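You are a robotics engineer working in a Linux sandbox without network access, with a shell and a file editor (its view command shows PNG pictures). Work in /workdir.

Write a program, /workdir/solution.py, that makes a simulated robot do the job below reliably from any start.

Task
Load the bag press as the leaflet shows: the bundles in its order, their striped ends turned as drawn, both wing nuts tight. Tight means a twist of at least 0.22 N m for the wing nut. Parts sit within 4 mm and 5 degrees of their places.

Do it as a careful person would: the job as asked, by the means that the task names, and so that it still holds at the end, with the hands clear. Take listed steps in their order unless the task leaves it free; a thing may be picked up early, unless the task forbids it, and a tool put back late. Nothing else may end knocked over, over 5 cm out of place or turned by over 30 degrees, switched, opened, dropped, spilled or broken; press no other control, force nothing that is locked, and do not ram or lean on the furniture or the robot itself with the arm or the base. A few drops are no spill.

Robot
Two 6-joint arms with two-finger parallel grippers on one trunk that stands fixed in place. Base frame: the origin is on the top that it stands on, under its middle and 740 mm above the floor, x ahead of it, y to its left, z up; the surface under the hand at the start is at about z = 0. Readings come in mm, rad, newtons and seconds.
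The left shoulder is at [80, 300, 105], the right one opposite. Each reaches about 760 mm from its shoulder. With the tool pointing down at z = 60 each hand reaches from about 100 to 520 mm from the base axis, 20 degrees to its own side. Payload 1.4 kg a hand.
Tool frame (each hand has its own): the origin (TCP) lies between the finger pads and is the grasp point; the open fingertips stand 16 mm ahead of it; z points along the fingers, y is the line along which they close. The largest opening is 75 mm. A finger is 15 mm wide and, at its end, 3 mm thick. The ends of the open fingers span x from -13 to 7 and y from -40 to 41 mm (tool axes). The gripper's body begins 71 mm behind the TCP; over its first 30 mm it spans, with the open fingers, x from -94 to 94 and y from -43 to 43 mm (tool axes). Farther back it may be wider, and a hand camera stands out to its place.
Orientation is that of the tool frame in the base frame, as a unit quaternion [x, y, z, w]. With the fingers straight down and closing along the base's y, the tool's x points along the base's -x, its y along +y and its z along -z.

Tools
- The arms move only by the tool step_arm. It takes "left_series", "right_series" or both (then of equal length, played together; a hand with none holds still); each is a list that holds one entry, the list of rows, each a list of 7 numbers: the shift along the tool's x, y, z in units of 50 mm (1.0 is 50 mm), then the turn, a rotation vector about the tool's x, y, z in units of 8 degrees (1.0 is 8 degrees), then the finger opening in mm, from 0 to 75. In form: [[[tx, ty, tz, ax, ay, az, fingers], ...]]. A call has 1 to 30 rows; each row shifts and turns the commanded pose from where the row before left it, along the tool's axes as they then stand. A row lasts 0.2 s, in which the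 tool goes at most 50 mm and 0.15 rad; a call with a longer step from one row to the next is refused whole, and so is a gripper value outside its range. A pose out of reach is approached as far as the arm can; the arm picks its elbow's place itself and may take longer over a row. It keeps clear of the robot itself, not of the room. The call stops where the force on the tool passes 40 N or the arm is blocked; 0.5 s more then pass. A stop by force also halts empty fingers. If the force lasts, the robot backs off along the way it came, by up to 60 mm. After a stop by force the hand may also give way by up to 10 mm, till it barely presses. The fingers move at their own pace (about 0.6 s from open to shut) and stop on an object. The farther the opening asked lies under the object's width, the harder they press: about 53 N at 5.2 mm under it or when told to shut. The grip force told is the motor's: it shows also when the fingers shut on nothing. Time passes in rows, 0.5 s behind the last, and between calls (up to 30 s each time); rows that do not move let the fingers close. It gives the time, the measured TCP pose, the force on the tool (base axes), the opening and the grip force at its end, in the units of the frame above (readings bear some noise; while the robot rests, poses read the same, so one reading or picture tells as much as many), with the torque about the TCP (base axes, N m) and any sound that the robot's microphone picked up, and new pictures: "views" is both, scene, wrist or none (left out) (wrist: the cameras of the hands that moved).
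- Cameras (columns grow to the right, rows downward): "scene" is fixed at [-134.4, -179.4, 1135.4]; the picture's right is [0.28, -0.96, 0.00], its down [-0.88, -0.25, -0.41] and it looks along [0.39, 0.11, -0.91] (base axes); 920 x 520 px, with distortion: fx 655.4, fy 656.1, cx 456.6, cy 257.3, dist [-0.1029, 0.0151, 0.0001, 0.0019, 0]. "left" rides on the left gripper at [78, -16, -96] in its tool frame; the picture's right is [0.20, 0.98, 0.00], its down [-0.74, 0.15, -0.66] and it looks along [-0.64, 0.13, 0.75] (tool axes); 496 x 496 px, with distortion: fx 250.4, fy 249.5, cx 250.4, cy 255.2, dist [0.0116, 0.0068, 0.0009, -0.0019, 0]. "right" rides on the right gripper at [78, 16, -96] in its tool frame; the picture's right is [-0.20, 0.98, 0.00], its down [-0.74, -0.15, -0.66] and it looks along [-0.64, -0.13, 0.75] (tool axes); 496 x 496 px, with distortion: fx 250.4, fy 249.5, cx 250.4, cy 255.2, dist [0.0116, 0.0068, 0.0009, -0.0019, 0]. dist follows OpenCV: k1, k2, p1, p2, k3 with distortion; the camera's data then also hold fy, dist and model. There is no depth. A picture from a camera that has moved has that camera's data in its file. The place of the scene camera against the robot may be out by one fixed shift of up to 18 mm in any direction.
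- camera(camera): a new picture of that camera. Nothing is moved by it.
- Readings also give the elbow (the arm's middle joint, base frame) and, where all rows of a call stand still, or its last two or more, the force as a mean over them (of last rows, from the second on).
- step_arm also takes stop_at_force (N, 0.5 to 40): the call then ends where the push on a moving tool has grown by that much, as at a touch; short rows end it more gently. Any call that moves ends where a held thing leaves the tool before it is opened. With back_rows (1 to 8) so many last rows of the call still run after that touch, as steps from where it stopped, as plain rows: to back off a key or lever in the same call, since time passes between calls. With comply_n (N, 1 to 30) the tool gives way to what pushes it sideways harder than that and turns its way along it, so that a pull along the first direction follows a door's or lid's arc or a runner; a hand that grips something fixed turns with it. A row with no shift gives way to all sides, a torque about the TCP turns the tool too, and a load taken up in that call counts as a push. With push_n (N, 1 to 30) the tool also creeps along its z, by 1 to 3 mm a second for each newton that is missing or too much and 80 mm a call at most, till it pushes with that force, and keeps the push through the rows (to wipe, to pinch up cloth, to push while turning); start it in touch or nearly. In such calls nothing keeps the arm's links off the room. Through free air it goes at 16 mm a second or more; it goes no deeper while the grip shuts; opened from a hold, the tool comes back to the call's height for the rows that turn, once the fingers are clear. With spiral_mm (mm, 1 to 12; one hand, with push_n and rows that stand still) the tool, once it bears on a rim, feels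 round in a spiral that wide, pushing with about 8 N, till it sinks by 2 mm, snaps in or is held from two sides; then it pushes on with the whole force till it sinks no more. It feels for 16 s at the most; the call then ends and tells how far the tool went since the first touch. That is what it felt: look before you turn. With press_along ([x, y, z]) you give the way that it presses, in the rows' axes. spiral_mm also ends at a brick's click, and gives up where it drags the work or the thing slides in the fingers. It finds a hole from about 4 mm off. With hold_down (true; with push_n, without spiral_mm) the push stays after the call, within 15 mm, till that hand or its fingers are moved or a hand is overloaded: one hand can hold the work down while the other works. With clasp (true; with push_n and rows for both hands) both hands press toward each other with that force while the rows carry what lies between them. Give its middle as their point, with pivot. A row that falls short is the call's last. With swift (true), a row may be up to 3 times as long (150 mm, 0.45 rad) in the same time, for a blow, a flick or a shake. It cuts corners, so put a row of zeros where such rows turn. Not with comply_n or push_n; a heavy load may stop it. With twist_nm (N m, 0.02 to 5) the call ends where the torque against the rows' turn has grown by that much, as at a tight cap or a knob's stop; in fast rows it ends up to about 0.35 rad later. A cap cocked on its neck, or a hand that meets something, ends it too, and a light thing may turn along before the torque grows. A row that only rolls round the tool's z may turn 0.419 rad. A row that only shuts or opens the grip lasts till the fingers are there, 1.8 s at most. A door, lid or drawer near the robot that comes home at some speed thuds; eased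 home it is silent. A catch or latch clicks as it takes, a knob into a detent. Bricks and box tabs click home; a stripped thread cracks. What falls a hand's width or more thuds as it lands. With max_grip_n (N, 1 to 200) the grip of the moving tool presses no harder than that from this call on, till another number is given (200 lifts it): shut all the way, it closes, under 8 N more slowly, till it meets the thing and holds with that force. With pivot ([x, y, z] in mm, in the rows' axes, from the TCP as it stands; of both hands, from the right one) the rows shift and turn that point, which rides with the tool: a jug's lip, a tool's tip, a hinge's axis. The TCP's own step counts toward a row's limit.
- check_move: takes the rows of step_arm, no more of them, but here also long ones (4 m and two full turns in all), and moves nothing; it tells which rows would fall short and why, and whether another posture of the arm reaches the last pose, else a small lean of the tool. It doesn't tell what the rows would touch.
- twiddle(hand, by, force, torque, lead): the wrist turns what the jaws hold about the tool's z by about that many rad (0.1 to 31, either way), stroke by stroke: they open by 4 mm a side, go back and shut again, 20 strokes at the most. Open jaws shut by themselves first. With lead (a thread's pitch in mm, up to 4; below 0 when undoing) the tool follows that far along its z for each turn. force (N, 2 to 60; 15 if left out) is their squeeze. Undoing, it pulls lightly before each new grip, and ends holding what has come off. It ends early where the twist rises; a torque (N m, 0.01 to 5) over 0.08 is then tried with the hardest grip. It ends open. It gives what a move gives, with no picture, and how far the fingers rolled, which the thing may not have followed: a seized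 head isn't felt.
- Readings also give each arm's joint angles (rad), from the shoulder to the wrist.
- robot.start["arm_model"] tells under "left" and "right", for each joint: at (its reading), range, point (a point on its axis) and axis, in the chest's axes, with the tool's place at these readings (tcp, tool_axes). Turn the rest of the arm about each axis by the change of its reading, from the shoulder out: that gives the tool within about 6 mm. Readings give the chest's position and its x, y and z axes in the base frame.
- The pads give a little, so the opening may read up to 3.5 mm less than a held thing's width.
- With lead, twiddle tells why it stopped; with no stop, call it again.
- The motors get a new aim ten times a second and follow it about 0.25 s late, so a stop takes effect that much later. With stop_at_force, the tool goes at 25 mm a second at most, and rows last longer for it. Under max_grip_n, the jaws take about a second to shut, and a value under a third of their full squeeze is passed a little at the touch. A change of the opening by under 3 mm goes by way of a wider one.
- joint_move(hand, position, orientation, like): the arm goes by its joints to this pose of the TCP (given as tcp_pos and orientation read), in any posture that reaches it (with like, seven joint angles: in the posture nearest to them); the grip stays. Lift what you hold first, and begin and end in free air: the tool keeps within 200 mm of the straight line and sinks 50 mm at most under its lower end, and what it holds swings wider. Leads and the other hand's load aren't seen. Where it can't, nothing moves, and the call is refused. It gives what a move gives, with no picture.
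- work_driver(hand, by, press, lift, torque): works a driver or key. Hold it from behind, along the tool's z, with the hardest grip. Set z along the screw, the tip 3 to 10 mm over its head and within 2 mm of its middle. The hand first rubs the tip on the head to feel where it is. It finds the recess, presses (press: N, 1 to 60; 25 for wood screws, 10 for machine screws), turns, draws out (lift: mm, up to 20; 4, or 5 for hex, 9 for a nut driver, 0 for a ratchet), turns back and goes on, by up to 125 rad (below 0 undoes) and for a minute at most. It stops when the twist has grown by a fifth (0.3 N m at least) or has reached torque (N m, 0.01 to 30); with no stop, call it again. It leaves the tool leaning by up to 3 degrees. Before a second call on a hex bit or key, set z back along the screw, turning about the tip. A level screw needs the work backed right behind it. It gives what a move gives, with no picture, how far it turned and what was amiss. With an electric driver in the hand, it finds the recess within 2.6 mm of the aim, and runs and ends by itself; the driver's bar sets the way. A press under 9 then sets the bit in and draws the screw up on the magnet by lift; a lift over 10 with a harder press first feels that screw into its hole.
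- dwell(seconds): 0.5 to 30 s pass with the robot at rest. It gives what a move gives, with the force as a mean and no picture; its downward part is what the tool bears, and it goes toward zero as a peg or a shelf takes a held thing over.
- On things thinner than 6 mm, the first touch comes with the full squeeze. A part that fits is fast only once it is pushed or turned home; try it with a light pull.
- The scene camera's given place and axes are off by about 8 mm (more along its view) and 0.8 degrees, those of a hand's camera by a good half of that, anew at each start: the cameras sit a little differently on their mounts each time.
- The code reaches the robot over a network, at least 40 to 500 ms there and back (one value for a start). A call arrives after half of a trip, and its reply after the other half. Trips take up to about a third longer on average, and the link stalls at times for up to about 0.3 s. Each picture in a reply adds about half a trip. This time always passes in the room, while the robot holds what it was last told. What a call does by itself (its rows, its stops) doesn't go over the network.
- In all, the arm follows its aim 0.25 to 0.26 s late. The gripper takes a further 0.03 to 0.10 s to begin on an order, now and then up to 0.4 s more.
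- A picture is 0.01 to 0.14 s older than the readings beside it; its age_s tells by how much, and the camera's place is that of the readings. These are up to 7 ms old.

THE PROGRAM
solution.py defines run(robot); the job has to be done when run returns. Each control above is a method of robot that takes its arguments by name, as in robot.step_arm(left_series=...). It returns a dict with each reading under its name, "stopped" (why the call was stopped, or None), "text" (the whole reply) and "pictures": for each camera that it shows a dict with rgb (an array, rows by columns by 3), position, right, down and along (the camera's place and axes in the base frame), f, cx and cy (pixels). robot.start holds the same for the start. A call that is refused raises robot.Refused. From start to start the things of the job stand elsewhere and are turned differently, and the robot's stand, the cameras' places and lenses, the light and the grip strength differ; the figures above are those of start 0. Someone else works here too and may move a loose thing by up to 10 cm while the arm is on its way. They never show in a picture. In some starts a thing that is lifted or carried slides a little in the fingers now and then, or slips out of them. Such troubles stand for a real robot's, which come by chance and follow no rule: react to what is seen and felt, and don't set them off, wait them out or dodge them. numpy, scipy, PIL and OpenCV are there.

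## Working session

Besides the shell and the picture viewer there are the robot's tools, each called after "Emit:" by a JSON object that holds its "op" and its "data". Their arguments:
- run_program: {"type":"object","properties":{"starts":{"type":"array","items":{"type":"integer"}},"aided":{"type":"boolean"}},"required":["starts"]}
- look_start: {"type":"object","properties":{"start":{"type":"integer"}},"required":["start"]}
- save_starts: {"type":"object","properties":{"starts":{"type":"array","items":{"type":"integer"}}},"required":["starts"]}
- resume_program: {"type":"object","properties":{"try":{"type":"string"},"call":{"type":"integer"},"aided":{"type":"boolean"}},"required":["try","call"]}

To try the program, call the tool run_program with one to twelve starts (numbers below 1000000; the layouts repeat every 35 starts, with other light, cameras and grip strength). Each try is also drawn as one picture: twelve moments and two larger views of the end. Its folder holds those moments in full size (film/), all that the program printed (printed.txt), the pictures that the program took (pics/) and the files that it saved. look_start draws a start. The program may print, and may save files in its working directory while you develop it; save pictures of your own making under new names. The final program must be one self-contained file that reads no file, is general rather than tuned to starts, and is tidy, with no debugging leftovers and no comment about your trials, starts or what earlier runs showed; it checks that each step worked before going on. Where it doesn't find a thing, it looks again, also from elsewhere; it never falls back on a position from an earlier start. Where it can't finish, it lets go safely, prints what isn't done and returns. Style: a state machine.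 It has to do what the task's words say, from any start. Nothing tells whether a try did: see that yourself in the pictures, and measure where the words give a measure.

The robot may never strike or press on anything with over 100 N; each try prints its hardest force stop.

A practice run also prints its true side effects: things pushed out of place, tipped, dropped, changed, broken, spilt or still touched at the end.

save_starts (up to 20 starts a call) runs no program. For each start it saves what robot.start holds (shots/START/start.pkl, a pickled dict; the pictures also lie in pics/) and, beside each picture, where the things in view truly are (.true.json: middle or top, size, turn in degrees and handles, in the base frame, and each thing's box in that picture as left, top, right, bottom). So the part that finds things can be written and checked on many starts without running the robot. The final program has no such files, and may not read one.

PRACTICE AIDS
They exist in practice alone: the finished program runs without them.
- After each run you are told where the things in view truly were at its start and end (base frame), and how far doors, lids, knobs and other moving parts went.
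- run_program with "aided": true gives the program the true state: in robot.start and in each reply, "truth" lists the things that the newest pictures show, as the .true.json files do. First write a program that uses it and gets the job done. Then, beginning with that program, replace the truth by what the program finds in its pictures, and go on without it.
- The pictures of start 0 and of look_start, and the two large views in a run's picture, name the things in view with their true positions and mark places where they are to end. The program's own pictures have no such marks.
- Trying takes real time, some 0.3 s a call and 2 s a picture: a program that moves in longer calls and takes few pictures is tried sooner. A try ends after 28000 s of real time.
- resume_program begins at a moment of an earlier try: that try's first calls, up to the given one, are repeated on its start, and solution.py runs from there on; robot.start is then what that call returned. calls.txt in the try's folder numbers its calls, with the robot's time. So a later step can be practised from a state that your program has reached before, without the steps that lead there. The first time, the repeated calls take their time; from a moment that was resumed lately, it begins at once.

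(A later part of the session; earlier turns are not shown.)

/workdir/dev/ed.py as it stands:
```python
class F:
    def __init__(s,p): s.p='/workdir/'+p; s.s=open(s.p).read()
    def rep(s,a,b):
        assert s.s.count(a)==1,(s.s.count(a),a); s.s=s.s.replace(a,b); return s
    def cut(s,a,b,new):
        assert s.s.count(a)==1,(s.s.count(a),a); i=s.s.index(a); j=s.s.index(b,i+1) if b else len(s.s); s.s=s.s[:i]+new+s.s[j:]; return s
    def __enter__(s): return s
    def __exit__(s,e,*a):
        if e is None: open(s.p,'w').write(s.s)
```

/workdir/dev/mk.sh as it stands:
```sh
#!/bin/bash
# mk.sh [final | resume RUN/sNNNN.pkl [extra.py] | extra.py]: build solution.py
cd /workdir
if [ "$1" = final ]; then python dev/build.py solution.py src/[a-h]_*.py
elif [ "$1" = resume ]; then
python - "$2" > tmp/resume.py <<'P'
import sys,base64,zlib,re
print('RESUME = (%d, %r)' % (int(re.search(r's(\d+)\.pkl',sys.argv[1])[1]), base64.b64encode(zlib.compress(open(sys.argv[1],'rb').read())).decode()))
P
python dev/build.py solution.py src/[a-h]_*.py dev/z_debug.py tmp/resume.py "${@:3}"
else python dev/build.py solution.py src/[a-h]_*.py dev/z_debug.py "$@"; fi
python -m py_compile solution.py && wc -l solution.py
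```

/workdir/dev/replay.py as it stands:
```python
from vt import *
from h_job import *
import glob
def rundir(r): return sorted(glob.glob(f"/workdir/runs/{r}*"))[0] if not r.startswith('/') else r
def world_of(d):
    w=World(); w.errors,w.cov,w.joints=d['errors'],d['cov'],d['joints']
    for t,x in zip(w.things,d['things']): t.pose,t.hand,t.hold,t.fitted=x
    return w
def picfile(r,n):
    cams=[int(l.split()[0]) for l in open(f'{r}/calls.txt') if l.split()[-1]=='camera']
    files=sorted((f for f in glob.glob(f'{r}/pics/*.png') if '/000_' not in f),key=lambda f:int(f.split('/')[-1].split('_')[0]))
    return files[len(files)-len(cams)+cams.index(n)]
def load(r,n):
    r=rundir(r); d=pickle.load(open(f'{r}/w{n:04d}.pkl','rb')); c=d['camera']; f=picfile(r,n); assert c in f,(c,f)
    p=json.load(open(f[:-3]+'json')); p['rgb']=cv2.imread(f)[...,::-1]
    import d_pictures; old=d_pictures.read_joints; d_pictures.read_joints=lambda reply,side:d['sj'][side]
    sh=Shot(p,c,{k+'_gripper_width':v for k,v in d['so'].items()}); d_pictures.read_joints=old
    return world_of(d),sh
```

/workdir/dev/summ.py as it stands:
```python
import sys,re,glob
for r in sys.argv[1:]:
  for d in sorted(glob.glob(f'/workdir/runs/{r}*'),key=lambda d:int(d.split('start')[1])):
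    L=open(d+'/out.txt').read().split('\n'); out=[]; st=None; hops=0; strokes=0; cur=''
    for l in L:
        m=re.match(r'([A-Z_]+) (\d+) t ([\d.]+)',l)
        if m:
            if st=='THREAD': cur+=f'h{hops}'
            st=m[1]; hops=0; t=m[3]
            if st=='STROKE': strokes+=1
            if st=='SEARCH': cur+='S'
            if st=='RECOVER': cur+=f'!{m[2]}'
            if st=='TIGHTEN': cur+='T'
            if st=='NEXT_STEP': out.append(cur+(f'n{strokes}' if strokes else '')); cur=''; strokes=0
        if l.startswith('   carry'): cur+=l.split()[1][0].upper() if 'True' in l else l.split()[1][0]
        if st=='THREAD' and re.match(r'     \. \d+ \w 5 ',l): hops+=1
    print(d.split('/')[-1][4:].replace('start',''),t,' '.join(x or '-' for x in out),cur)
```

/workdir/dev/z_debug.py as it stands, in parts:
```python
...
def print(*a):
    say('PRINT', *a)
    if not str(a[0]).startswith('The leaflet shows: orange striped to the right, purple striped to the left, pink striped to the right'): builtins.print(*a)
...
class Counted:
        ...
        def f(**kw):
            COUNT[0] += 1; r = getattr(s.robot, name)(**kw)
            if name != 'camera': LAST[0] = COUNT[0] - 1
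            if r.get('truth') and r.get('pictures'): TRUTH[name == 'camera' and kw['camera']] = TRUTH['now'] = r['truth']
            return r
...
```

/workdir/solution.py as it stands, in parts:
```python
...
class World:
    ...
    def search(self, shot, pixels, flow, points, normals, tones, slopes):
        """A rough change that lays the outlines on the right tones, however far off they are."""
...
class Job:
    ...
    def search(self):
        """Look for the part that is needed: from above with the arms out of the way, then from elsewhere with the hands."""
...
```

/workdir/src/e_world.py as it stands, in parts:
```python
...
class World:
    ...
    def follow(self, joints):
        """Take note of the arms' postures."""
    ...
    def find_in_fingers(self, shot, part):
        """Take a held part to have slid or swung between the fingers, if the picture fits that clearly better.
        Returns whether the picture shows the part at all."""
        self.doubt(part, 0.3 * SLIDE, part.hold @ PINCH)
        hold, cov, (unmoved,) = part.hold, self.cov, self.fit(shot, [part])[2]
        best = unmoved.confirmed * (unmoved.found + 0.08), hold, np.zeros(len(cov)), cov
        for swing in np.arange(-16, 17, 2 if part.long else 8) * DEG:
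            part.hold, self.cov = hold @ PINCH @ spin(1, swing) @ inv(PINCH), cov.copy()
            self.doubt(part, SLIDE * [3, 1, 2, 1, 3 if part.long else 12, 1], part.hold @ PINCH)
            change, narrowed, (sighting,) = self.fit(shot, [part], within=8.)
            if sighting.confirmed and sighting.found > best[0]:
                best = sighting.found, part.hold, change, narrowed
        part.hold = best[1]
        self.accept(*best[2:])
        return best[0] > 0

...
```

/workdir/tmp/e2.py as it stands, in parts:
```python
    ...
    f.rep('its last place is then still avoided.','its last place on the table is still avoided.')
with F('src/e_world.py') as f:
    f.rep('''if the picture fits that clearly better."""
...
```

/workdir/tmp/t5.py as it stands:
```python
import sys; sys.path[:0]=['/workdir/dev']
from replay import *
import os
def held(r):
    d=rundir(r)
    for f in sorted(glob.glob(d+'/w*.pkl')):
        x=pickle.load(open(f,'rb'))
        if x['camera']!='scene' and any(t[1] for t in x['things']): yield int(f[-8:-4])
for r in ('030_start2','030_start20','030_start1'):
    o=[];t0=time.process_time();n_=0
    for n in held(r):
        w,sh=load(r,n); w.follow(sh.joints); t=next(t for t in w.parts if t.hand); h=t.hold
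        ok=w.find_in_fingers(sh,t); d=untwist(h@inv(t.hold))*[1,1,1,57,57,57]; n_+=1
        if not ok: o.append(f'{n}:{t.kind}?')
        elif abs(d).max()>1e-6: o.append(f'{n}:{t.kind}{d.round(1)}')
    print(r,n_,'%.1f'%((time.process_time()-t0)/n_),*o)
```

View /workdir/tmp/a.png

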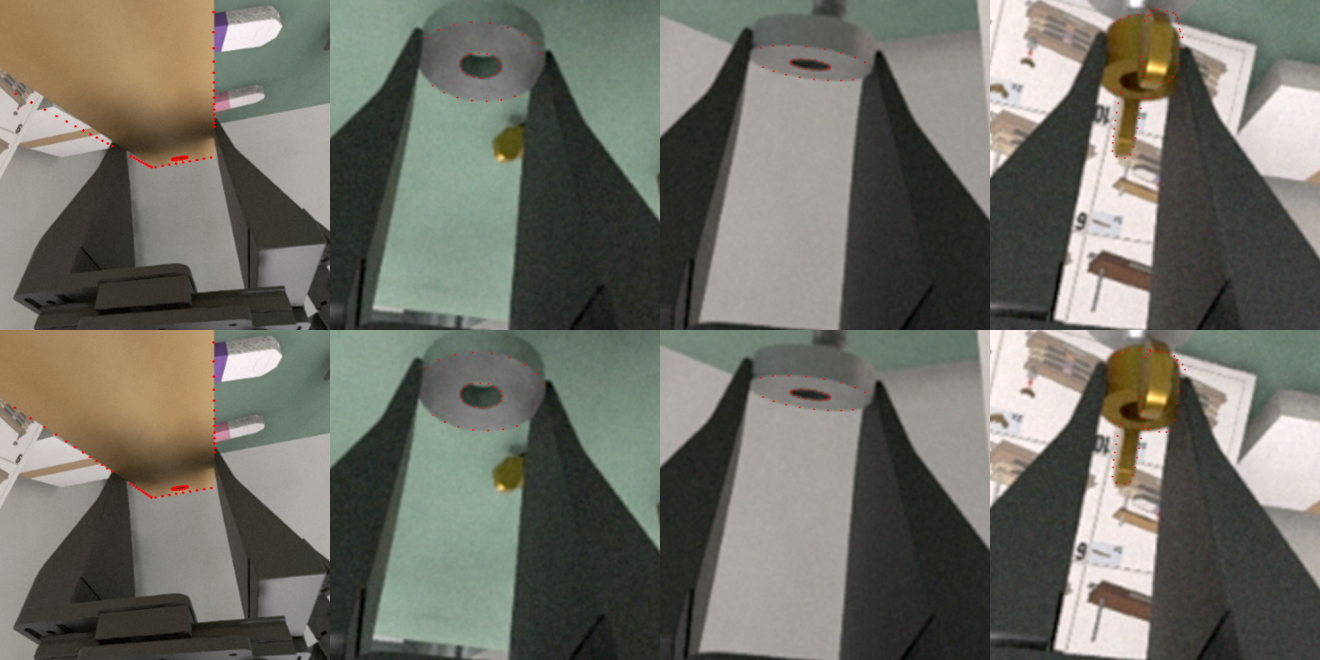

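```bash
cd /workdir && export OMP_NUM_THREADS=1; cat > tmp/t7.py <<'E'
import sys; sys.path[:0]=['/workdir/dev']
from replay import *
_fit=World.fit
def fit(w,sh,th,**k):
    r=_fit(w,sh,th,**k); s=r[2][0]; print('  %.0f %.2f %.2f'%(s.length,s.found,s.bare),r[0][w.block[th[0]]]*[1,1,1,57,57,57]); return r
World.fit=fit
for n in (362,428):
    w,sh=load('030_start1',n); w.follow(sh.joints); t=next(t for t in w.parts if t.hand); print(n,np.sqrt(np.diag(w.cov)[w.block[t]])*[1,1,1,57,57,57])
    w.find_in_fingers(sh,t)
E
python tmp/t7.py
```

```text
362 [1.5  1.5  0.4  0.57 0.85 0.  ]
  122 0.87 0.00 [-0.39  0.21  0.09 -0.05 -0.1   0.  ]
  117 1.00 0.00 [ -0.49  -0.21   0.99   4.72 -13.59   0.  ]
  123 0.95 0.00 [-0.89 -0.26  1.04  2.26 -6.51  0.  ]
  123 0.87 0.00 [-1.3  -0.31  0.88 -0.2   0.42  0.  ]
  122 0.95 0.00 [-1.73 -0.33  0.65 -2.7   7.48  0.  ]
  121 0.87 0.00 [-1.94 -0.21  0.02 -5.01 14.05  0.  ]
428 [1.16 0.37 0.62 0.56 0.97 0.51]
  207 0.48 0.00 [ 0.88 -0.17  0.44 -0.21  0.14 -0.04]
  205 0.65 0.00 [-0.65 -0.12  1.91  0.17 -7.21 -0.17]
  209 0.61 0.00 [ 0.08 -0.06  1.75 -0.01 -1.26 -0.1 ]
  210 0.55 0.00 [-0.15 -0.09  1.57 -0.35  6.11 -0.05]
  205 0.58 0.00 [-2.94 -0.13  2.88 -0.6  13.16 -0.28]
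  201 0.53 0.00 [-3.53 -0.09  2.97 -0.84 20.45 -0.34]
```

```bash
cd /workdir && export OMP_NUM_THREADS=1; cat > tmp/e.py <<'E'
import sys; sys.path[:0]=['/workdir/dev']
from ed import F
with F('src/e_world.py') as f:
    f.rep('best = unmoved.confirmed * (unmoved.found + 0.08), hold,','best = unmoved.likely * (unmoved.found + (0.1 if part.long else 0.25)), hold,')
E
python tmp/e.py; python tmp/t5.py | cut -c1-200; bash dev/mk.sh
```

```text
030_start2 24 0.7 95:board[ 2.2  0.5 -6.8 -0.1 -7.  -0.6] 111:board[-2.1  1.8 -0.7  0.5  2.1 -0.9] 116:board[-0.5  0.5 14.8  1.1 13.4 -0.6] 129:board[ 1.   0.4 14.6  0.8 13.4 -0.5] 142:board[-0.9  0.8
030_start20 28 0.6 60:bundle[ 1.5 -0.1 -4.3  0.  -4.1  0.1]
030_start1 33 0.7 94:board[ 0.7 -0.6 -3.6 -0.2  1.7 -0.1] 107:board[-1.  -0.6 -3.8 -0.2  1.6 -0.3]
1875 solution.py
```

Emit:
{"op": "run_program", "data": {"starts": [2,3,4,6,20,24,29,32], "aided": true}}

```text
start 2: the program ran to its end; ended at 1373 s after 666 calls; force stops 0; side effects: none; picture: runs/034_start2/film.png
truly, at the start (base frame, mm): orange bundle middle [346.0, 320.0, 10.0], turned -11.0 degrees; press board middle [218.0, -192.0, 5.0], turned 173.0 degrees; purple bundle middle [309.0, 216.0, 10.0], turned 4.0 degrees; press board middle [455.0, -294.0, 5.0], turned 7.0 degrees; pink bundle middle [330.0, 470.0, 10.0], turned -12.0 degrees; top beam middle [283.0, -445.0, 9.0], turned 29.0 degrees; spacer sleeve middle [476.0, 231.0, 15.0], turned 154.0 degrees; spacer sleeve middle [386.0, -52.0, 15.0], turned 147.0 degrees; thick washer middle [430.0, 148.0, 4.0], turned 82.0 degrees; thick washer middle [148.0, -74.0, 4.0], turned 29.0 degrees; wing nut middle [472.0, -19.0, 13.0], turned -107.0 degrees; wing nut middle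 [228.0, 102.0, 13.0], turned -82.0 degrees; blotting paper ream middle [650.0, 440.0, 15.0], turned -88.0 degrees; leaflet middle [616.0, 4.0, 133.0], turned -91.0 degrees
truly, at the end (base frame, mm): orange bundle middle [330.0, -1.0, 40.0], turned -90.0 degrees; press board middle [330.0, 0.0, 54.0], turned -90.0 degrees; purple bundle middle [330.0, 0.0, 69.0], turned 90.0 degrees; press board middle [330.0, 0.0, 83.0], turned 90.0 degrees; pink bundle middle [331.0, 0.0, 98.0], turned -90.0 degrees; top beam middle [330.0, 0.0, 117.0], turned 90.0 degrees; spacer sleeve middle [331.0, 115.0, 141.0], turned 166.0 degrees; thick washer middle [430.0, 148.0, 4.0], turned 82.0 degrees; thick washer middle [148.0, -74.0, 4.0], turned 29.0 degrees; wing nut middle [472.0, -19.0, 13.0], turned -107.0 degrees; wing nut middle [228.0, 102.0, 13.0], turned -82.0 degrees
The leaflet shows: orange striped to the right, purple striped to the left, pink striped to the right
Not done: fit the right sleeve, fit the left washer, fit the right washer, fit the left nut, fit the right nut, tighten the nuts
t 1372.5 cpu 80

start 3: the program ran to its end; ended at 1214 s after 685 calls; force stops 0; side effects: none; picture: runs/034_start3/film.png
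truly, at the start (base frame, mm): orange bundle middle [415.0, 293.0, 10.0], turned -27.0 degrees; press board middle [311.0, -174.0, 5.0], turned 1.0 degrees; purple bundle middle [223.0, 242.0, 10.0], turned -121.0 degrees; press board middle [407.0, -280.0, 5.0], turned -174.0 degrees; pink bundle middle [413.0, 481.0, 10.0], turned -132.0 degrees; top beam middle [493.0, -422.0, 9.0], turned -11.0 degrees; spacer sleeve middle [387.0, 79.0, 15.0], turned 32.0 degrees; spacer sleeve middle [245.0, 11.0, 15.0], turned -144.0 degrees; thick washer middle [138.0, 46.0, 4.0], turned -40.0 degrees; thick washer middle [208.0, -79.0, 4.0], turned -26.0 degrees; wing nut middle [424.0, 135.0, 13.0], turned 33.0 degrees; wing nut middle [446.0, 53.0, 13.0], turned 31.0 degrees; blotting paper ream middle [650.0, 490.0, 15.0], turned -88.0 degrees; leaflet middle [606.0, -9.0, 133.0], turned -91.0 degrees
truly, at the end (base frame, mm): orange bundle middle [329.0, 50.0, 40.0], turned -89.0 degrees; press board middle [330.0, 51.0, 54.0], turned 90.0 degrees; purple bundle middle [330.0, 50.0, 69.0], turned 90.0 degrees; press board middle [330.0, 50.0, 83.0], turned -90.0 degrees; pink bundle middle [330.0, 50.0, 98.0], turned -90.0 degrees; top beam middle [331.0, 51.0, 117.0], turned 90.0 degrees; spacer sleeve middle [387.0, 79.0, 15.0], turned 32.0 degrees; spacer sleeve middle [331.0, 165.0, 141.0], turned 169.0 degrees; thick washer middle [138.0, 46.0, 4.0], turned -40.0 degrees; thick washer middle [208.0, -79.0, 4.0], turned -26.0 degrees; wing nut middle [424.0, 135.0, 13.0], turned 33.0 degrees; wing nut middle [446.0, 53.0, 13.0], turned 31.0 degrees
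The leaflet shows: orange striped to the right, purple striped to the left, pink striped to the right
Not done: fit the right sleeve, fit the left washer, fit the right washer, fit the left nut, fit the right nut, tighten the nuts
t 1213.5 cpu 77

start 4: the program ran to its end; ended at 911 s after 533 calls; force stops 0; side effects: none; picture: runs/034_start4/film.png
truly, at the start (base frame, mm): orange bundle middle [311.0, 312.0, 10.0], turned 8.0 degrees; press board middle [31.0, -172.0, 5.0], turned 176.0 degrees; purple bundle middle [237.0, 213.0, 10.0], turned -2.0 degrees; press board middle [380.0, -318.0, 5.0], turned 7.0 degrees; pink bundle middle [215.0, 474.0, 10.0], turned -109.0 degrees; top beam middle [266.0, -496.0, 9.0], turned -43.0 degrees; spacer sleeve middle [115.0, 67.0, 15.0], turned -55.0 degrees; spacer sleeve middle [358.0, 96.0, 15.0], turned 83.0 degrees; thick washer middle [29.0, 178.0, 4.0], turned -42.0 degrees; thick washer middle [358.0, 13.0, 4.0], turned 175.0 degrees; wing nut middle [51.0, 79.0, 13.0], turned -106.0 degrees; wing nut middle [346.0, -52.0, 13.0], turned -66.0 degrees; blotting paper ream middle [550.0, 440.0, 15.0], turned -88.0 degrees; leaflet middle [501.0, -46.0, 133.0], turned -90.0 degrees
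truly, at the end (base frame, mm): orange bundle middle [230.0, 1.0, 40.0], turned -89.0 degrees; press board middle [229.0, 0.0, 54.0], turned 90.0 degrees; purple bundle middle [230.0, -1.0, 69.0], turned 90.0 degrees; press board middle [230.0, 0.0, 83.0], turned 90.0 degrees; pink bundle middle [231.0, 0.0, 98.0], turned -90.0 degrees; top beam middle [230.0, 1.0, 117.0], turned 90.0 degrees; spacer sleeve middle [230.0, 116.0, 141.0], turned -26.0 degrees; spacer sleeve middle [230.0, -116.0, 141.0], turned 60.0 degrees; thick washer middle [29.0, 178.0, 4.0], turned -42.0 degrees; thick washer middle [231.0, 114.0, 160.0], turned -118.0 degrees; wing nut middle [51.0, 79.0, 13.0], turned -106.0 degrees; wing nut middle [346.0, -52.0, 13.0], turned -66.0 degrees
The leaflet shows: orange striped to the right, purple striped to the left, pink striped to the right
Setback in take: stopped in row 5 (right hand): the held thing left the tool; the commanded pose is now the measured one
Setback in bring: there is no free way
Setback in thread: a pose is out of reach
Setback in plan: no hand can fetch the washer
Setback in plan: no hand can fetch the washer
Setback in plan: no hand can fetch the washer
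Setback in plan: no hand can fetch the washer
Setback in plan: no hand can fetch the washer
Setback in plan: no hand can fetch the washer
Setback in plan: no hand can fetch the washer
Setback in plan: no hand can fetch the washer
Not done: fit the right washer, fit the left nut, fit the right nut, tighten the nuts
t 910.5 cpu 113

start 6: the program ran to its end; ended at 1670 s after 1072 calls; force stops 0; side effects: none; picture: runs/034_start6/film.png
truly, at the start (base frame, mm): orange bundle middle [463.0, 472.0, 10.0], turned -67.0 degrees; press board middle [250.0, -75.0, 5.0], turned -41.0 degrees; purple bundle middle [574.0, 152.0, 10.0], turned 33.0 degrees; press board middle [186.0, -127.0, 5.0], turned -45.0 degrees; pink bundle middle [639.0, 335.0, 10.0], turned -68.0 degrees; top beam middle [156.0, -208.0, 9.0], turned 136.0 degrees; spacer sleeve middle [162.0, 90.0, 15.0], turned 154.0 degrees; spacer sleeve middle [494.0, 330.0, 15.0], turned 133.0 degrees; thick washer middle [455.0, 57.0, 4.0], turned 179.0 degrees; thick washer middle [333.0, 306.0, 4.0], turned -86.0 degrees; wing nut middle [507.0, 14.0, 13.0], turned -13.0 degrees; wing nut middle [397.0, -49.0, 13.0], turned -156.0 degrees; leaflet middle [618.0, -102.0, 133.0], turned -134.0 degrees
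truly, at the end (base frame, mm): orange bundle middle [375.0, 121.0, 40.0], turned -135.0 degrees; press board middle [375.0, 120.0, 54.0], turned 45.0 degrees; purple bundle middle [376.0, 120.0, 69.0], turned 45.0 degrees; press board middle [375.0, 121.0, 83.0], turned -135.0 degrees; pink bundle middle [376.0, 120.0, 98.0], turned -135.0 degrees; top beam middle [376.0, 120.0, 121.0], turned 45.0 degrees; spacer sleeve middle [293.0, 39.0, 139.0], turned -133.0 degrees; spacer sleeve middle [457.0, 201.0, 151.0], turned 162.0 degrees; thick washer middle [529.0, 365.0, 4.0], turned -74.0 degrees; thick washer middle [293.0, 38.0, 158.0], turned -71.0 degrees; wing nut middle [456.0, 202.0, 179.0], turned -25.0 degrees; wing nut middle [293.0, 39.0, 175.0], turned 23.0 degrees
The leaflet shows: orange striped to the right, purple striped to the left, pink striped to the right
Setback in descend: the hand does not get down to the part
Setback in lower: the sleeve does not come to rest at its height
Setback in thread: a pose is out of reach
Setback in tighten: the nut sticks before it is down
Setback in tighten: the nut sticks before it is down
Setback in tighten: the nut sticks before it is down
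Setback in tighten: the nut sticks before it is down
Setback in tighten: the nut sticks before it is down
Setback in reach_nut: no hand can turn the nut
Setback in tighten: the nut sticks before it is down
Setback in tighten: the nut sticks before it is down
Setback in tighten: the nut sticks before it is down
Setback in tighten: the nut sticks before it is down
Setback in tighten: the nut sticks before it is down
Not done: tighten the nuts
t 1669.6 cpu 73

start 20: the program ran to its end; ended at 1446 s after 917 calls; force stops 0; side effects: none; picture: runs/034_start20/film.png
truly, at the start (base frame, mm): orange bundle middle [273.0, 380.0, 10.0], turned -15.0 degrees; press board middle [253.0, -132.0, 5.0], turned -2.0 degrees; purple bundle middle [468.0, 245.0, 10.0], turned 59.0 degrees; press board middle [418.0, -234.0, 5.0], turned 179.0 degrees; pink bundle middle [275.0, 565.0, 10.0], turned 163.0 degrees; top beam middle [354.0, -352.0, 9.0], turned 166.0 degrees; spacer sleeve middle [424.0, 19.0, 15.0], turned 89.0 degrees; spacer sleeve middle [429.0, 64.0, 15.0], turned -48.0 degrees; thick washer middle [105.0, 132.0, 4.0], turned 89.0 degrees; thick washer middle [170.0, 55.0, 4.0], turned 154.0 degrees; wing nut middle [483.0, -8.0, 13.0], turned -104.0 degrees; wing nut middle [501.0, -126.0, 13.0], turned 77.0 degrees; leaflet middle [653.0, 108.0, 133.0], turned -89.0 degrees; blotting paper ream middle [650.0, 540.0, 15.0], turned -88.0 degrees
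truly, at the end (base frame, mm): orange bundle middle [329.0, 100.0, 40.0], turned -90.0 degrees; press board middle [330.0, 100.0, 54.0], turned -90.0 degrees; purple bundle middle [331.0, 101.0, 68.0], turned 90.0 degrees; press board middle [330.0, 101.0, 82.0], turned -90.0 degrees; pink bundle middle [328.0, 100.0, 97.0], turned -90.0 degrees; top beam middle [331.0, 100.0, 116.0], turned -90.0 degrees; spacer sleeve middle [330.0, -14.0, 140.0], turned 130.0 degrees; spacer sleeve middle [330.0, 215.0, 140.0], turned 33.0 degrees; thick washer middle [331.0, -15.0, 159.0], turned 33.0 degrees; thick washer middle [331.0, 216.0, 159.0], turned -136.0 degrees; wing nut middle [330.0, 215.0, 176.0], turned -12.0 degrees; wing nut middle [330.0, -15.0, 176.0], turned -94.0 degrees
The leaflet shows: orange striped to the right, purple striped to the left, pink striped to the right
Setback in lower: stopped in row 7 (right hand): the force on the tool changed by as much as was asked; the commanded pose now lies on the row's line, as far along as the tool got
Setback in lower: the sleeve does not come to rest at its height
Setback in descend: the hand does not get down to the part
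The press is loaded and both nuts are tight.
t 1445.8 cpu 68

start 24: the program ran to its end; ended at 1620 s after 950 calls; force stops 0; side effects: none; picture: runs/034_start24/film.png
truly, at the start (base frame, mm): orange bundle middle [415.0, 234.0, 10.0], turned 87.0 degrees; press board middle [314.0, -273.0, 5.0], turned 3.0 degrees; purple bundle middle [79.0, 134.0, 10.0], turned 16.0 degrees; press board middle [298.0, -357.0, 5.0], turned 0.0 degrees; pink bundle middle [259.0, 343.0, 10.0], turned -133.0 degrees; top beam middle [263.0, -440.0, 9.0], turned -176.0 degrees; spacer sleeve middle [201.0, 102.0, 15.0], turned -81.0 degrees; spacer sleeve middle [264.0, 157.0, 15.0], turned -27.0 degrees; thick washer middle [360.0, 99.0, 4.0], turned 101.0 degrees; thick washer middle [131.0, -217.0, 4.0], turned -109.0 degrees; wing nut middle [385.0, -11.0, 13.0], turned -97.0 degrees; wing nut middle [97.0, -102.0, 13.0], turned 111.0 degrees; blotting paper ream middle [600.0, 390.0, 15.0], turned -88.0 degrees; leaflet middle [612.0, -75.0, 133.0], turned -91.0 degrees
truly, at the end (base frame, mm): orange bundle middle [281.0, -50.0, 40.0], turned -90.0 degrees; press board middle [279.0, -51.0, 54.0], turned 90.0 degrees; purple bundle middle [281.0, -49.0, 68.0], turned 90.0 degrees; press board middle [280.0, -51.0, 82.0], turned 90.0 degrees; pink bundle middle [281.0, -49.0, 97.0], turned -90.0 degrees; top beam middle [280.0, -51.0, 116.0], turned -90.0 degrees; spacer sleeve middle [281.0, 65.0, 140.0], turned -151.0 degrees; spacer sleeve middle [280.0, -165.0, 139.0], turned -17.0 degrees; thick washer middle [281.0, 65.0, 159.0], turned 142.0 degrees; thick washer middle [281.0, -165.0, 158.0], turned 174.0 degrees; wing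 nut middle [280.0, 65.0, 176.0], turned -113.0 degrees; wing nut middle [280.0, -165.0, 175.0], turned -63.0 degrees
The leaflet shows: orange striped to the right, purple striped to the left, pink striped to the right
The press is loaded and both nuts are tight.
t 1619.5 cpu 74

start 29: the program ran to its end; ended at 1864 s after 1254 calls; force stops 0; side effects: none; picture: runs/034_start29/film.png
truly, at the start (base frame, mm): orange bundle middle [252.0, 398.0, 10.0], turned 9.0 degrees; press board middle [263.0, -122.0, 5.0], turned 5.0 degrees; purple bundle middle [363.0, 282.0, 10.0], turned -18.0 degrees; press board middle [330.0, -209.0, 5.0], turned 2.0 degrees; pink bundle middle [302.0, 565.0, 10.0], turned -173.0 degrees; top beam middle [426.0, -316.0, 9.0], turned 2.0 degrees; spacer sleeve middle [139.0, -48.0, 15.0], turned 60.0 degrees; spacer sleeve middle [381.0, 61.0, 15.0], turned -75.0 degrees; thick washer middle [167.0, 266.0, 4.0], turned -148.0 degrees; thick washer middle [193.0, 29.0, 4.0], turned -38.0 degrees; wing nut middle [455.0, 109.0, 13.0], turned -23.0 degrees; wing nut middle [459.0, -83.0, 13.0], turned 112.0 degrees; leaflet middle [607.0, 68.0, 133.0], turned -91.0 degrees; blotting paper ream middle [600.0, 540.0, 15.0], turned -88.0 degrees
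truly, at the end (base frame, mm): orange bundle middle [279.0, 100.0, 40.0], turned -90.0 degrees; press board middle [281.0, 100.0, 54.0], turned -90.0 degrees; purple bundle middle [281.0, 101.0, 68.0], turned 90.0 degrees; press board middle [279.0, 99.0, 82.0], turned 90.0 degrees; pink bundle middle [280.0, 101.0, 97.0], turned -90.0 degrees; top beam middle [281.0, 101.0, 116.0], turned 90.0 degrees; spacer sleeve middle [281.0, -16.0, 139.0], turned 99.0 degrees; thick washer middle [280.0, -15.0, 158.0], turned -6.0 degrees; thick washer middle [281.0, 215.0, 159.0], turned -10.0 degrees; wing nut middle [280.0, 215.0, 176.0], turned 11.0 degrees; wing nut middle [280.0, -15.0, 175.0], turned 22.0 degrees
The leaflet shows: orange striped to the right, purple striped to the left, pink striped to the right
Setback in lower: the sleeve does not come to rest at its height
Setback in approach: there is no free way
Setback in lower: stopped in row 6 (right hand): the force on the tool changed by as much as was asked; the commanded pose now lies on the row's line, as far along as the tool got
Setback in lower: stopped in row 5 (right hand): the force on the tool changed by as much as was asked; the commanded pose now lies on the row's line, as far along as the tool got
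Setback in lower: stopped in row 5 (right hand): the force on the tool changed by as much as was asked; the commanded pose now lies on the row's line, as far along as the tool got
Setback in lower: stopped in row 5 (right hand): the force on the tool changed by as much as was asked; the commanded pose now lies on the row's line, as far along as the tool got
Setback in lower: stopped in row 5 (right hand): the force on the tool changed by as much as was asked; the commanded pose now lies on the row's line, as far along as the tool got
Setback in lower: stopped in row 5 (right hand): the force on the tool changed by as much as was asked; the commanded pose now lies on the row's line, as far along as the tool got
Setback in lower: stopped in row 5 (right hand): the force on the tool changed by as much as was asked; the commanded pose now lies on the row's line, as far along as the tool got
Setback in lower: stopped in row 5 (right hand): the force on the tool changed by as much as was asked; the commanded pose now lies on the row's line, as far along as the tool got
Setback in thread: the nut does not go onto the rods
The press is loaded and both nuts are tight.
t 1863.9 cpu 103

start 32: the program ran to its end; ended at 1753 s after 1043 calls; force stops 0; side effects: none; picture: runs/034_start32/film.png
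truly, at the start (base frame, mm): orange bundle middle [264.0, 247.0, 10.0], turned 165.0 degrees; press board middle [373.0, -231.0, 5.0], turned 5.0 degrees; purple bundle middle [455.0, 168.0, 10.0], turned -51.0 degrees; press board middle [371.0, -329.0, 5.0], turned 0.0 degrees; pink bundle middle [365.0, 452.0, 10.0], turned 97.0 degrees; top beam middle [307.0, -434.0, 9.0], turned 166.0 degrees; spacer sleeve middle [44.0, -82.0, 15.0], turned 157.0 degrees; spacer sleeve middle [231.0, -113.0, 15.0], turned 29.0 degrees; thick washer middle [269.0, 44.0, 4.0], turned -116.0 degrees; thick washer middle [89.0, 10.0, 4.0], turned -87.0 degrees; wing nut middle [176.0, 24.0, 13.0], turned 66.0 degrees; wing nut middle [499.0, -108.0, 13.0], turned -53.0 degrees; blotting paper ream middle [650.0, 440.0, 15.0], turned -88.0 degrees; leaflet middle [658.0, -21.0, 133.0], turned -90.0 degrees
truly, at the end (base frame, mm): orange bundle middle [330.0, 0.0, 40.0], turned -89.0 degrees; press board middle [331.0, 0.0, 54.0], turned 90.0 degrees; purple bundle middle [331.0, 1.0, 68.0], turned 90.0 degrees; press board middle [331.0, 1.0, 82.0], turned 90.0 degrees; pink bundle middle [330.0, 0.0, 97.0], turned -90.0 degrees; top beam middle [330.0, 0.0, 116.0], turned -90.0 degrees; spacer sleeve middle [330.0, -115.0, 140.0], turned 43.0 degrees; spacer sleeve middle [331.0, 115.0, 140.0], turned 85.0 degrees; thick washer middle [331.0, 115.0, 159.0], turned 0.0 degrees; thick washer middle [331.0, -115.0, 159.0], turned 13.0 degrees; wing nut middle [330.0, 115.0, 176.0], turned 164.0 degrees; wing nut middle [330.0, -115.0, 176.0], turned -129.0 degrees
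The leaflet shows: orange striped to the right, purple striped to the left, pink striped to the right
Setback in lower: stopped in row 7 (right hand): the force on the tool changed by as much as was asked; the commanded pose now lies on the row's line, as far along as the tool got
Setback in lower: the sleeve does not come to rest at its height
The press is loaded and both nuts are tight.
t 1753.1 cpu 76
```

```bash
cd /workdir && python dev/summ.py 034; grep -c SLID runs/034*/out.txt | tr '\n' ' '; grep -h -E "SLID|UNSEEN" runs/034*/out.txt | head -50 | cut -c1-70
```

```text
2 1365.1 - L Rh2 llL Rh2 L Rh2 Lh4 SSSSSSSr
3 1209.4 - L Rh5 LSL Rh2 lL Rh2 lLh2 SSSSSSS
4 909.5 - L R!106SR!128h2 llL Rh2 lL Rh2 Lh2 Rh2 Lh0!465Lh2 !508S!512S!515S!518S!521S!524S!527S!530
6 1663.6 - L Lh2 L!141SL Rh2 lR rRh3 Lh2 Lh2!423h2 Lh0!466Lh12 Lh3 Lh2 Lh1 Tn25 T!955T!967T!980T!993T!1006!1008T!1020T!1032T!1045T!1057T
20 1440.1 - L Lh2 L Rh2!210h2 L Rh2 Lh2!350h2 Lh2 Lh2 Lh3 L!492SLLLLLLh1 Rh9 Tn25 Tn21 Tn1 
24 1612.8 - L Rh2 L Rh2 lL Rh2 Lh2 Rh2 Rh2 Rh2 LLLh12 RRRh1 Tn25 TTn25 Tn1 
29 1858.9 - L Lh2 llL Rh3 lL Rh2 Lh2!369h2 Lh2 L!430SRRRR!533!538!543!548!553!558!563!568Lh2 SLh2 Lh17!860Lh1 LLLLLLLRLRLh1 Tn25 Tn23 Tn1 
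32 1749.1 - lL Rh2 lL Rh2!262h2 L Rh2 Lh2!407h2 Rh2 rLh3 Lh4 Lh1 RRRh10 Tn26 Tn23 Tn1 
runs/034_start2/out.txt:3 runs/034_start20/out.txt:3 runs/034_start24/out.txt:1 runs/034_start29/out.txt:21 runs/034_start3/out.txt:4 runs/034_start32/out.txt:6 runs/034_start4/out.txt:4 runs/034_start6/out.txt:16    SLID 69 [ 1.2 -0.3 -4.  -0.  -3.7  0.2]
   SLID 266 [-1.2  0.1 -3.6 -0.   4.7  0.1]
   SLID 307 [-0.4  0.  -2.9  0.1  1.3  0. ]
   SLID 214 [ 0.2  0.  -1.1 -0.  -1.8 -0. ]
   SLID 263 [ 2.7 -0.2 -8.6 -0.  -8.   0.1]
   SLID 295 [-0.8  0.  -4.5  0.3  2.1 -0.1]
   SLID 483 [ 4.   0.   0.4  0.3 -4.6  0.6]
   SLID 251 [-0.   0.5  0.3  0.2  0.6 -0.2]
   SLID 254 [ 0.1  0.1 -0.1 -0.  -0.6  0.1]
   SLID 449 [-0.1  0.1  1.  -4.  -2.2  0. ]
   SLID 451 [  1.5  -2.7  -1.5 -12.4  -6.9  -0. ]
   SLID 453 [-0.9  1.6  0.4  8.5  4.8 -0.1]
   SLID 455 [-0.9  1.4  2.   5.7  3.4  0. ]
   SLID 474 [  2.2  -4.   -1.  -15.7  -8.9   0. ]
   SLID 476 [-0.8  1.4  0.3  8.6  4.9 -0.1]
   SLID 478 [-0.5  0.7  0.2  3.8  2.3 -0. ]
   SLID 480 [-0.2  0.4  2.2 -1.7 -1.  -0. ]
   SLID 500 [  2.4  -4.3  -0.6 -16.1  -9.1   0.1]
   SLID 502 [-0.9  1.5  0.3  8.3  4.8 -0.1]
   SLID 504 [-0.3  0.6  0.2  4.1  2.5 -0. ]
   SLID 506 [-0.2  0.5  2.4 -0.9 -0.5  0. ]
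   SLID 526 [-0.1  0.2  1.  -4.1 -2.1 -0. ]
   SLID 528 [  1.4  -2.5  -1.4 -12.1  -6.7   0. ]
   SLID 530 [-0.9  1.6  0.5  8.3  4.7 -0.1]
   SLID 532 [-0.4  0.4  1.6 -5.8 -3.3 -0.1]
   SLID 572 [-0.6  1.   1.5 11.9  6.9  0.1]
   SLID 592 [ 0.6  0.5  1.4  4.4 -3.7 -0.1]
   SLID 666 [-4.3  1.3  2.7  2.3  8.1 -0.3]
   SLID 108 [-0.   2.   8.7 -0.  -3.7  0.6]
   SLID 114 [ 1.6  0.  -8.4 -0.1  2.4  0.1]
   SLID 125 [-0.3 -1.9  2.  -0.1 -1.1 -1. ]
   SLID 272 [ 0.1  0.1  0.4  0.2 -0.5  0. ]
   SLID 65 [-0.4  0.  -2.3  0.   1.5  0.2]
   SLID 170 [ 1.2 -0.4 -0.4 -0.1 -0.4 -0.1]
   SLID 200 [-0.7  0.3 -2.6  0.   2.5  0.2]
   SLID 266 [-0.9 -0.2  2.3 -0.1 -2.3 -0.1]
   SLID 311 [-1.1  0.  -3.2  0.   4.4  0.1]
   SLID 366 [-0.8 -0.1 -4.   0.2  2.  -0.1]
   SLID 285 [-0.1  0.1 -2.8  0.   0.9  0. ]
   SLID 310 [-0.4  0.1 -1.9  0.   2.5  0.1]
   SLID 465 [  2.2   0.5   2.7   2.4 -14.2   0. ]
   SLID 469 [-3.1 -0.6 -1.9 -2.5 14.1 -0. ]
   UNSEEN 241 [ 0. -0. -0.  0.  0.  0.]
   SLID 274 [ 1.  -0.  -0.3  0.  -0.7 -0.1]
   SLID 350 [-0.6 -0.1 -5.   0.1  3.2 -0.1]
   UNSEEN 464 [-0.  0. -0.  0.  0.  0.]
   SLID 466 [ -0.1   0.1  -0.3 -14.4 -17.    0.1]
   SLID 470 [-2.1  1.8 -0.7  5.1  5.9 -0. ]
   UNSEEN 489 [-0.  0.  0.  0.  0.  0.]
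   SLID 491 [-0.7  0.6  0.1  5.5  6.6  0.2]
```

```bash
cd /workdir && for s in 2 3; do grep -E "find|^[A-Z]" runs/034_start$s/out.txt | cut -c1-60 | awk '/^APPROACH/{a++} a<1' | uniq -c | head -14; grep -E "find sleeve" runs/034_start$s/out.txt | sort | uniq -c; done
```

```text
      1 BEGIN 0 t 0.0 cpu 0 
      1 SURVEY 2 t 8.0 cpu 0 
      1    find ream 1 None
      1    find sleeve 1 None
      1    find sleeve 9 None
      1 CALIBRATE 23 t 61.8 cpu 7 
     10    find sleeve 1 None
      1 READ_LEAFLET 44 t 114.3 cpu 10 
      1 PRINT The leaflet shows: orange striped to the right, purple
      1 NEXT_STEP 52 t 138.8 cpu 10 
      1 PLAN 52 t 138.8 cpu 10 
    120    find sleeve 1 None
      1    find sleeve 1 [386.7 -51.3]
      1    find sleeve 9 None
      1 BEGIN 0 t 0.0 cpu 1 
      1 SURVEY 2 t 7.7 cpu 1 
      1    find ream 1 None
      1    find sleeve 1 None
      1 CALIBRATE 21 t 54.2 cpu 6 
      1 READ_LEAFLET 42 t 102.0 cpu 8 
      1 PRINT The leaflet shows: orange striped to the right, purple
      1 NEXT_STEP 50 t 122.9 cpu 9 
      1 PLAN 50 t 122.9 cpu 9 
    121    find sleeve 1 None
```

```bash
cd /workdir && ls -ld --time-style=full-iso runs/034*/out.txt runs/034*/calls.txt solution.py | awk '{print $7,$9}' | cut -c1-8,19-; cat > dev/lg.py <<'E'
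import sys,re,glob
d=sorted(glob.glob(f'/workdir/runs/{sys.argv[1]}*'),key=len)[0]; a,b=int(sys.argv[2]),int(sys.argv[3]); n=0
for l in open(d+'/out.txt'):
    m=re.match(r'\s*(?:[A-Z_]+|\.|see) (\d+) ',l)
    if m and not l.startswith('   find'): n=int(m[1])
    if a<=n<=b and (len(sys.argv)<5 or re.search(sys.argv[4],l)):
        l=re.sub(r' t [\d.]+ cpu \d+','',l); l=re.sub(r'; the commanded.*','',l); l=re.sub(r' sd \[.*','',l); l=re.sub(r'\s+',' ',l).replace('[ ','[').replace(' ]',']')
        print(l[:170])
E
python dev/lg.py 034_start4 98 135
```

```text
00:00:00 runs/034_start2/calls.txt
22:07:18 runs/034_start2/out.txt
00:00:00 runs/034_start20/calls.txt
22:15:24 runs/034_start20/out.txt
00:00:00 runs/034_start24/calls.txt
22:20:08 runs/034_start24/out.txt
00:00:00 runs/034_start29/calls.txt
22:27:27 runs/034_start29/out.txt
00:00:00 runs/034_start3/calls.txt
22:04:27 runs/034_start3/out.txt
00:00:00 runs/034_start32/calls.txt
22:22:35 runs/034_start32/out.txt
00:00:00 runs/034_start4/calls.txt
22:01:00 runs/034_start4/out.txt
00:00:00 runs/034_start6/calls.txt
22:20:01 runs/034_start6/out.txt
21:39:33 solution.py
 . 98 r 4 at [-25. -168.2 30.9] lag [1.2 0.4 -0.5] F [0. -0.3 1.1] Mz 0.03 w 65.9 
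 see 99 right 1 boa(323,1.00,0.00) [-0.8 -0.2 -0. -0. 0. -0.1] 
 . 100 r 2 at [-26.5 -169. 31.3] lag [1.3 0.1 -0.3] F [0.5 -0.2 -0.6] Mz 0.04 w 65.9 
 . 101 r 4 at [-27.3 -169.5 25.3] lag [0.8 -0.6 -0.3] F [2.2 1.7 0.9] Mz 0.0 w 65.9 
 . 102 r 3 at [-26.6 -168.6 22.5] lag [1.2 -0.1 -0.1] F [-0.9 -0.2 0.9] Mz 0.0 w 65.9 
 . 103 r 3 at [-27.4 -168.5 19.2] lag [0.6 0.1 -0.3] F [2.2 2.3 0.6] Mz 0.04 w 65.9 
 see 104 right 1 boa(291,1.00,0.00) [-0.4 0.1 0. 0. 0. 0.1] 
TAKE 104 board [21.6 -171.8 -0.] rel [172.1 -200.4 -0. -0. 0. 85.3] true [31.0, -172.0, 5.0] 176.0 0 0.0 
 . 105 r 4 at [-27.5 -168. 19.] lag [0.5 0.6 -0.3] F [-0.2 0.3 1.] Mz -0.03 w 52.8 
 . 106 r 5 at [21.5 -158.1 54.7] lag [-0.1 1.4 -0.5] F [0.2 0. -0.2] Mz 0.01 w 0.0 stopped in row 5 (right hand): the held thing left the tool 
PRINT Setback in take: stopped in row 5 (right hand): the held thing left the tool 
RECOVER 106 board [21.5 -158.1 54.7] rel [158.4 -200.4 54.7 0.2 -0.1 85.6] true [31.0, -172.0, 5.0] 176.0 0 0.0 
 . 108 r 4 at [-27.7 -154.6 73.6] lag [0. 0. 0.] F [1.3 0.1 0.7] Mz 0.03 w 65.9 
 . 109 r 7 at [-27.2 -154.3 128.2] lag [0.5 0.3 -0.4] F [-1.8 -1.9 -2.3] Mz -0.01 w 65.9 
SEARCH 109 
 . 111 r 4 at [169.6 -516.5 273.4] lag [0.9 -0.6 0.] F [-0.6 0. 0.5] Mz 0.06 w 65.9 
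 see 112 scene 10 
 find board 1 [20.5 -158.8] 
PLAN 112 board [20.5 -158.8 -0.] rel [159.1 -201.4 -0. -0. 0. 84.5] true [29.0, -157.0, 5.0] 176.0 0 0.0 
APPROACH 112 board [20.5 -158.8 -0.] rel [159.1 -201.4 -0. -0. 0. 84.5] true [29.0, -157.0, 5.0] 176.0 0 0.0 
 carry right True [49. 0. -19.3 -49.4 -0. -172.1] [220.1 2.5 50.] roll 0 
 . 114 r 4 at [-25.4 -155.3 75.] lag [2.9 -0.3 0.7] F [-0.1 -0.1 2.2] Mz -0.05 w 65.9 
 see 115 right 1 boa(431,1.00,0.00) [-0.6 1.7 0. -0. 0. 0.9] 
 see 116 scene 11 boa(151,0.90,0.00) [0.3 0.2 -0. -0. 0. 0.1] 
DESCEND 116 board [20.4 -156.9 -0.] rel [157.2 -201.4 -0. -0. 0. 85.4] true [29.0, -157.0, 5.0] 176.0 0 0.0 
 . 117 r 4 at [-28.5 -154. 32.6] lag [-0. -0.1 1.4] F [0.3 0.2 2.4] Mz -0.03 w 65.9 
 see 118 right 1 boa(459,1.00,0.00) [-1. 0. 0. -0. 0. 0.2] 
 . 119 r 2 at [-30.1 -155.1 31.4] lag [-0.7 -1.2 1.4] F [1.2 1.2 1.] Mz 0.08 w 65.9 
 . 120 r 2 at [-29.4 -153.8 30.9] lag [-0.7 -1. 1.] F [-1.4 -0.3 0.9] Mz -0.01 w 65.9 
 . 121 r 3 at [-29.4 -153.8 24.5] lag [-0.6 -0.8 0.4] F [-1.1 -1. 2.4] Mz 0.0 w 65.9 
 . 122 r 2 at [-29.2 -153.4 22.1] lag [-0.4 -0.2 0.5] F [0.3 0. 2.] Mz 0.02 w 65.9 
 . 123 r 3 at [-29.9 -154.5 19.] lag [-1. -0.9 0.3] F [-0.1 2.6 0.9] Mz 0.02 w 65.9 
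 see 124 right 1 boa(460,1.00,0.00) [0. -0.4 0. 0. 0. -0.1] 
TAKE 124 board [19.4 -157.2 0.] rel [157.5 -202.4 -0. -0. 0. 85.5] true [29.0, -157.0, 5.0] 176.0 0 0.0 
 . 125 r 4 at [-30.2 -154.3 18.7] lag [-1.3 -0.7 0.1] F [-0.2 0. 0.] Mz -0.05 w 52.8 
 . 126 r 5 at [19.8 -151. 53.8] lag [0.4 0.3 -1.4] F [0.1 0.4 -3.6] Mz 0.01 w 52.8 
 see 127 right 1 boa(408,1.00,0.00) [-0. 0. 0. 0.1 0. 0.1] 
 see 128 scene 11 boa(106,0.84,0.00) [0.9 0. 0. -0.1 0.1 0.] 
BRING 128 board [20.9 -151. 53.9] rel [151.3 -200.8 53.8 -0.1 -0.1 85.5] true [30.0, -150.0, 58.0] 176.0 0 53.0 
PRINT Setback in bring: there is no free way 
RECOVER 128 board [20.9 -151. 53.9] rel [151.3 -200.8 53.8 -0.1 -0.1 85.5] true [30.0, -150.0, 58.0] 176.0 0 53.0 
 . 130 r 17 at [20.6 -158.6 181.1] lag [-0.9 -0.4 -0.3] F [-0.5 0.6 -1.1] Mz -0.01 w 52.8 
BRING 130 board [20.6 -158.6 181.1] rel [158.9 -201.2 181.1 3.1 5.4 85.6] true [30.0, -150.0, 58.0] 176.0 0 53.0 
 . 131 r 6 at [219.9 -2.7 216.] lag [-0.3 -5.1 0.8] F [-2.5 -3.9 -3.5] Mz -0.01 w 52.8 
 see 132 right 3 boa(408,0.97,0.00) [-0.2 0. -0.1 -0. -0. 0.] 
 see 133 scene 7 boa(111,0.86,0.00) [-0. 0. 0.1 -0. -0. -0.] 
 . 134 r 2 at [219.9 1. 181.8] lag [-0.1 -1.4 -1.3] F [1. 1.4 0.4] Mz -0.01 w 52.8 
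 see 135 right 6 boa(407,1.00,0.00) [-0. -0. -0. 0. 0. 0.] 
```

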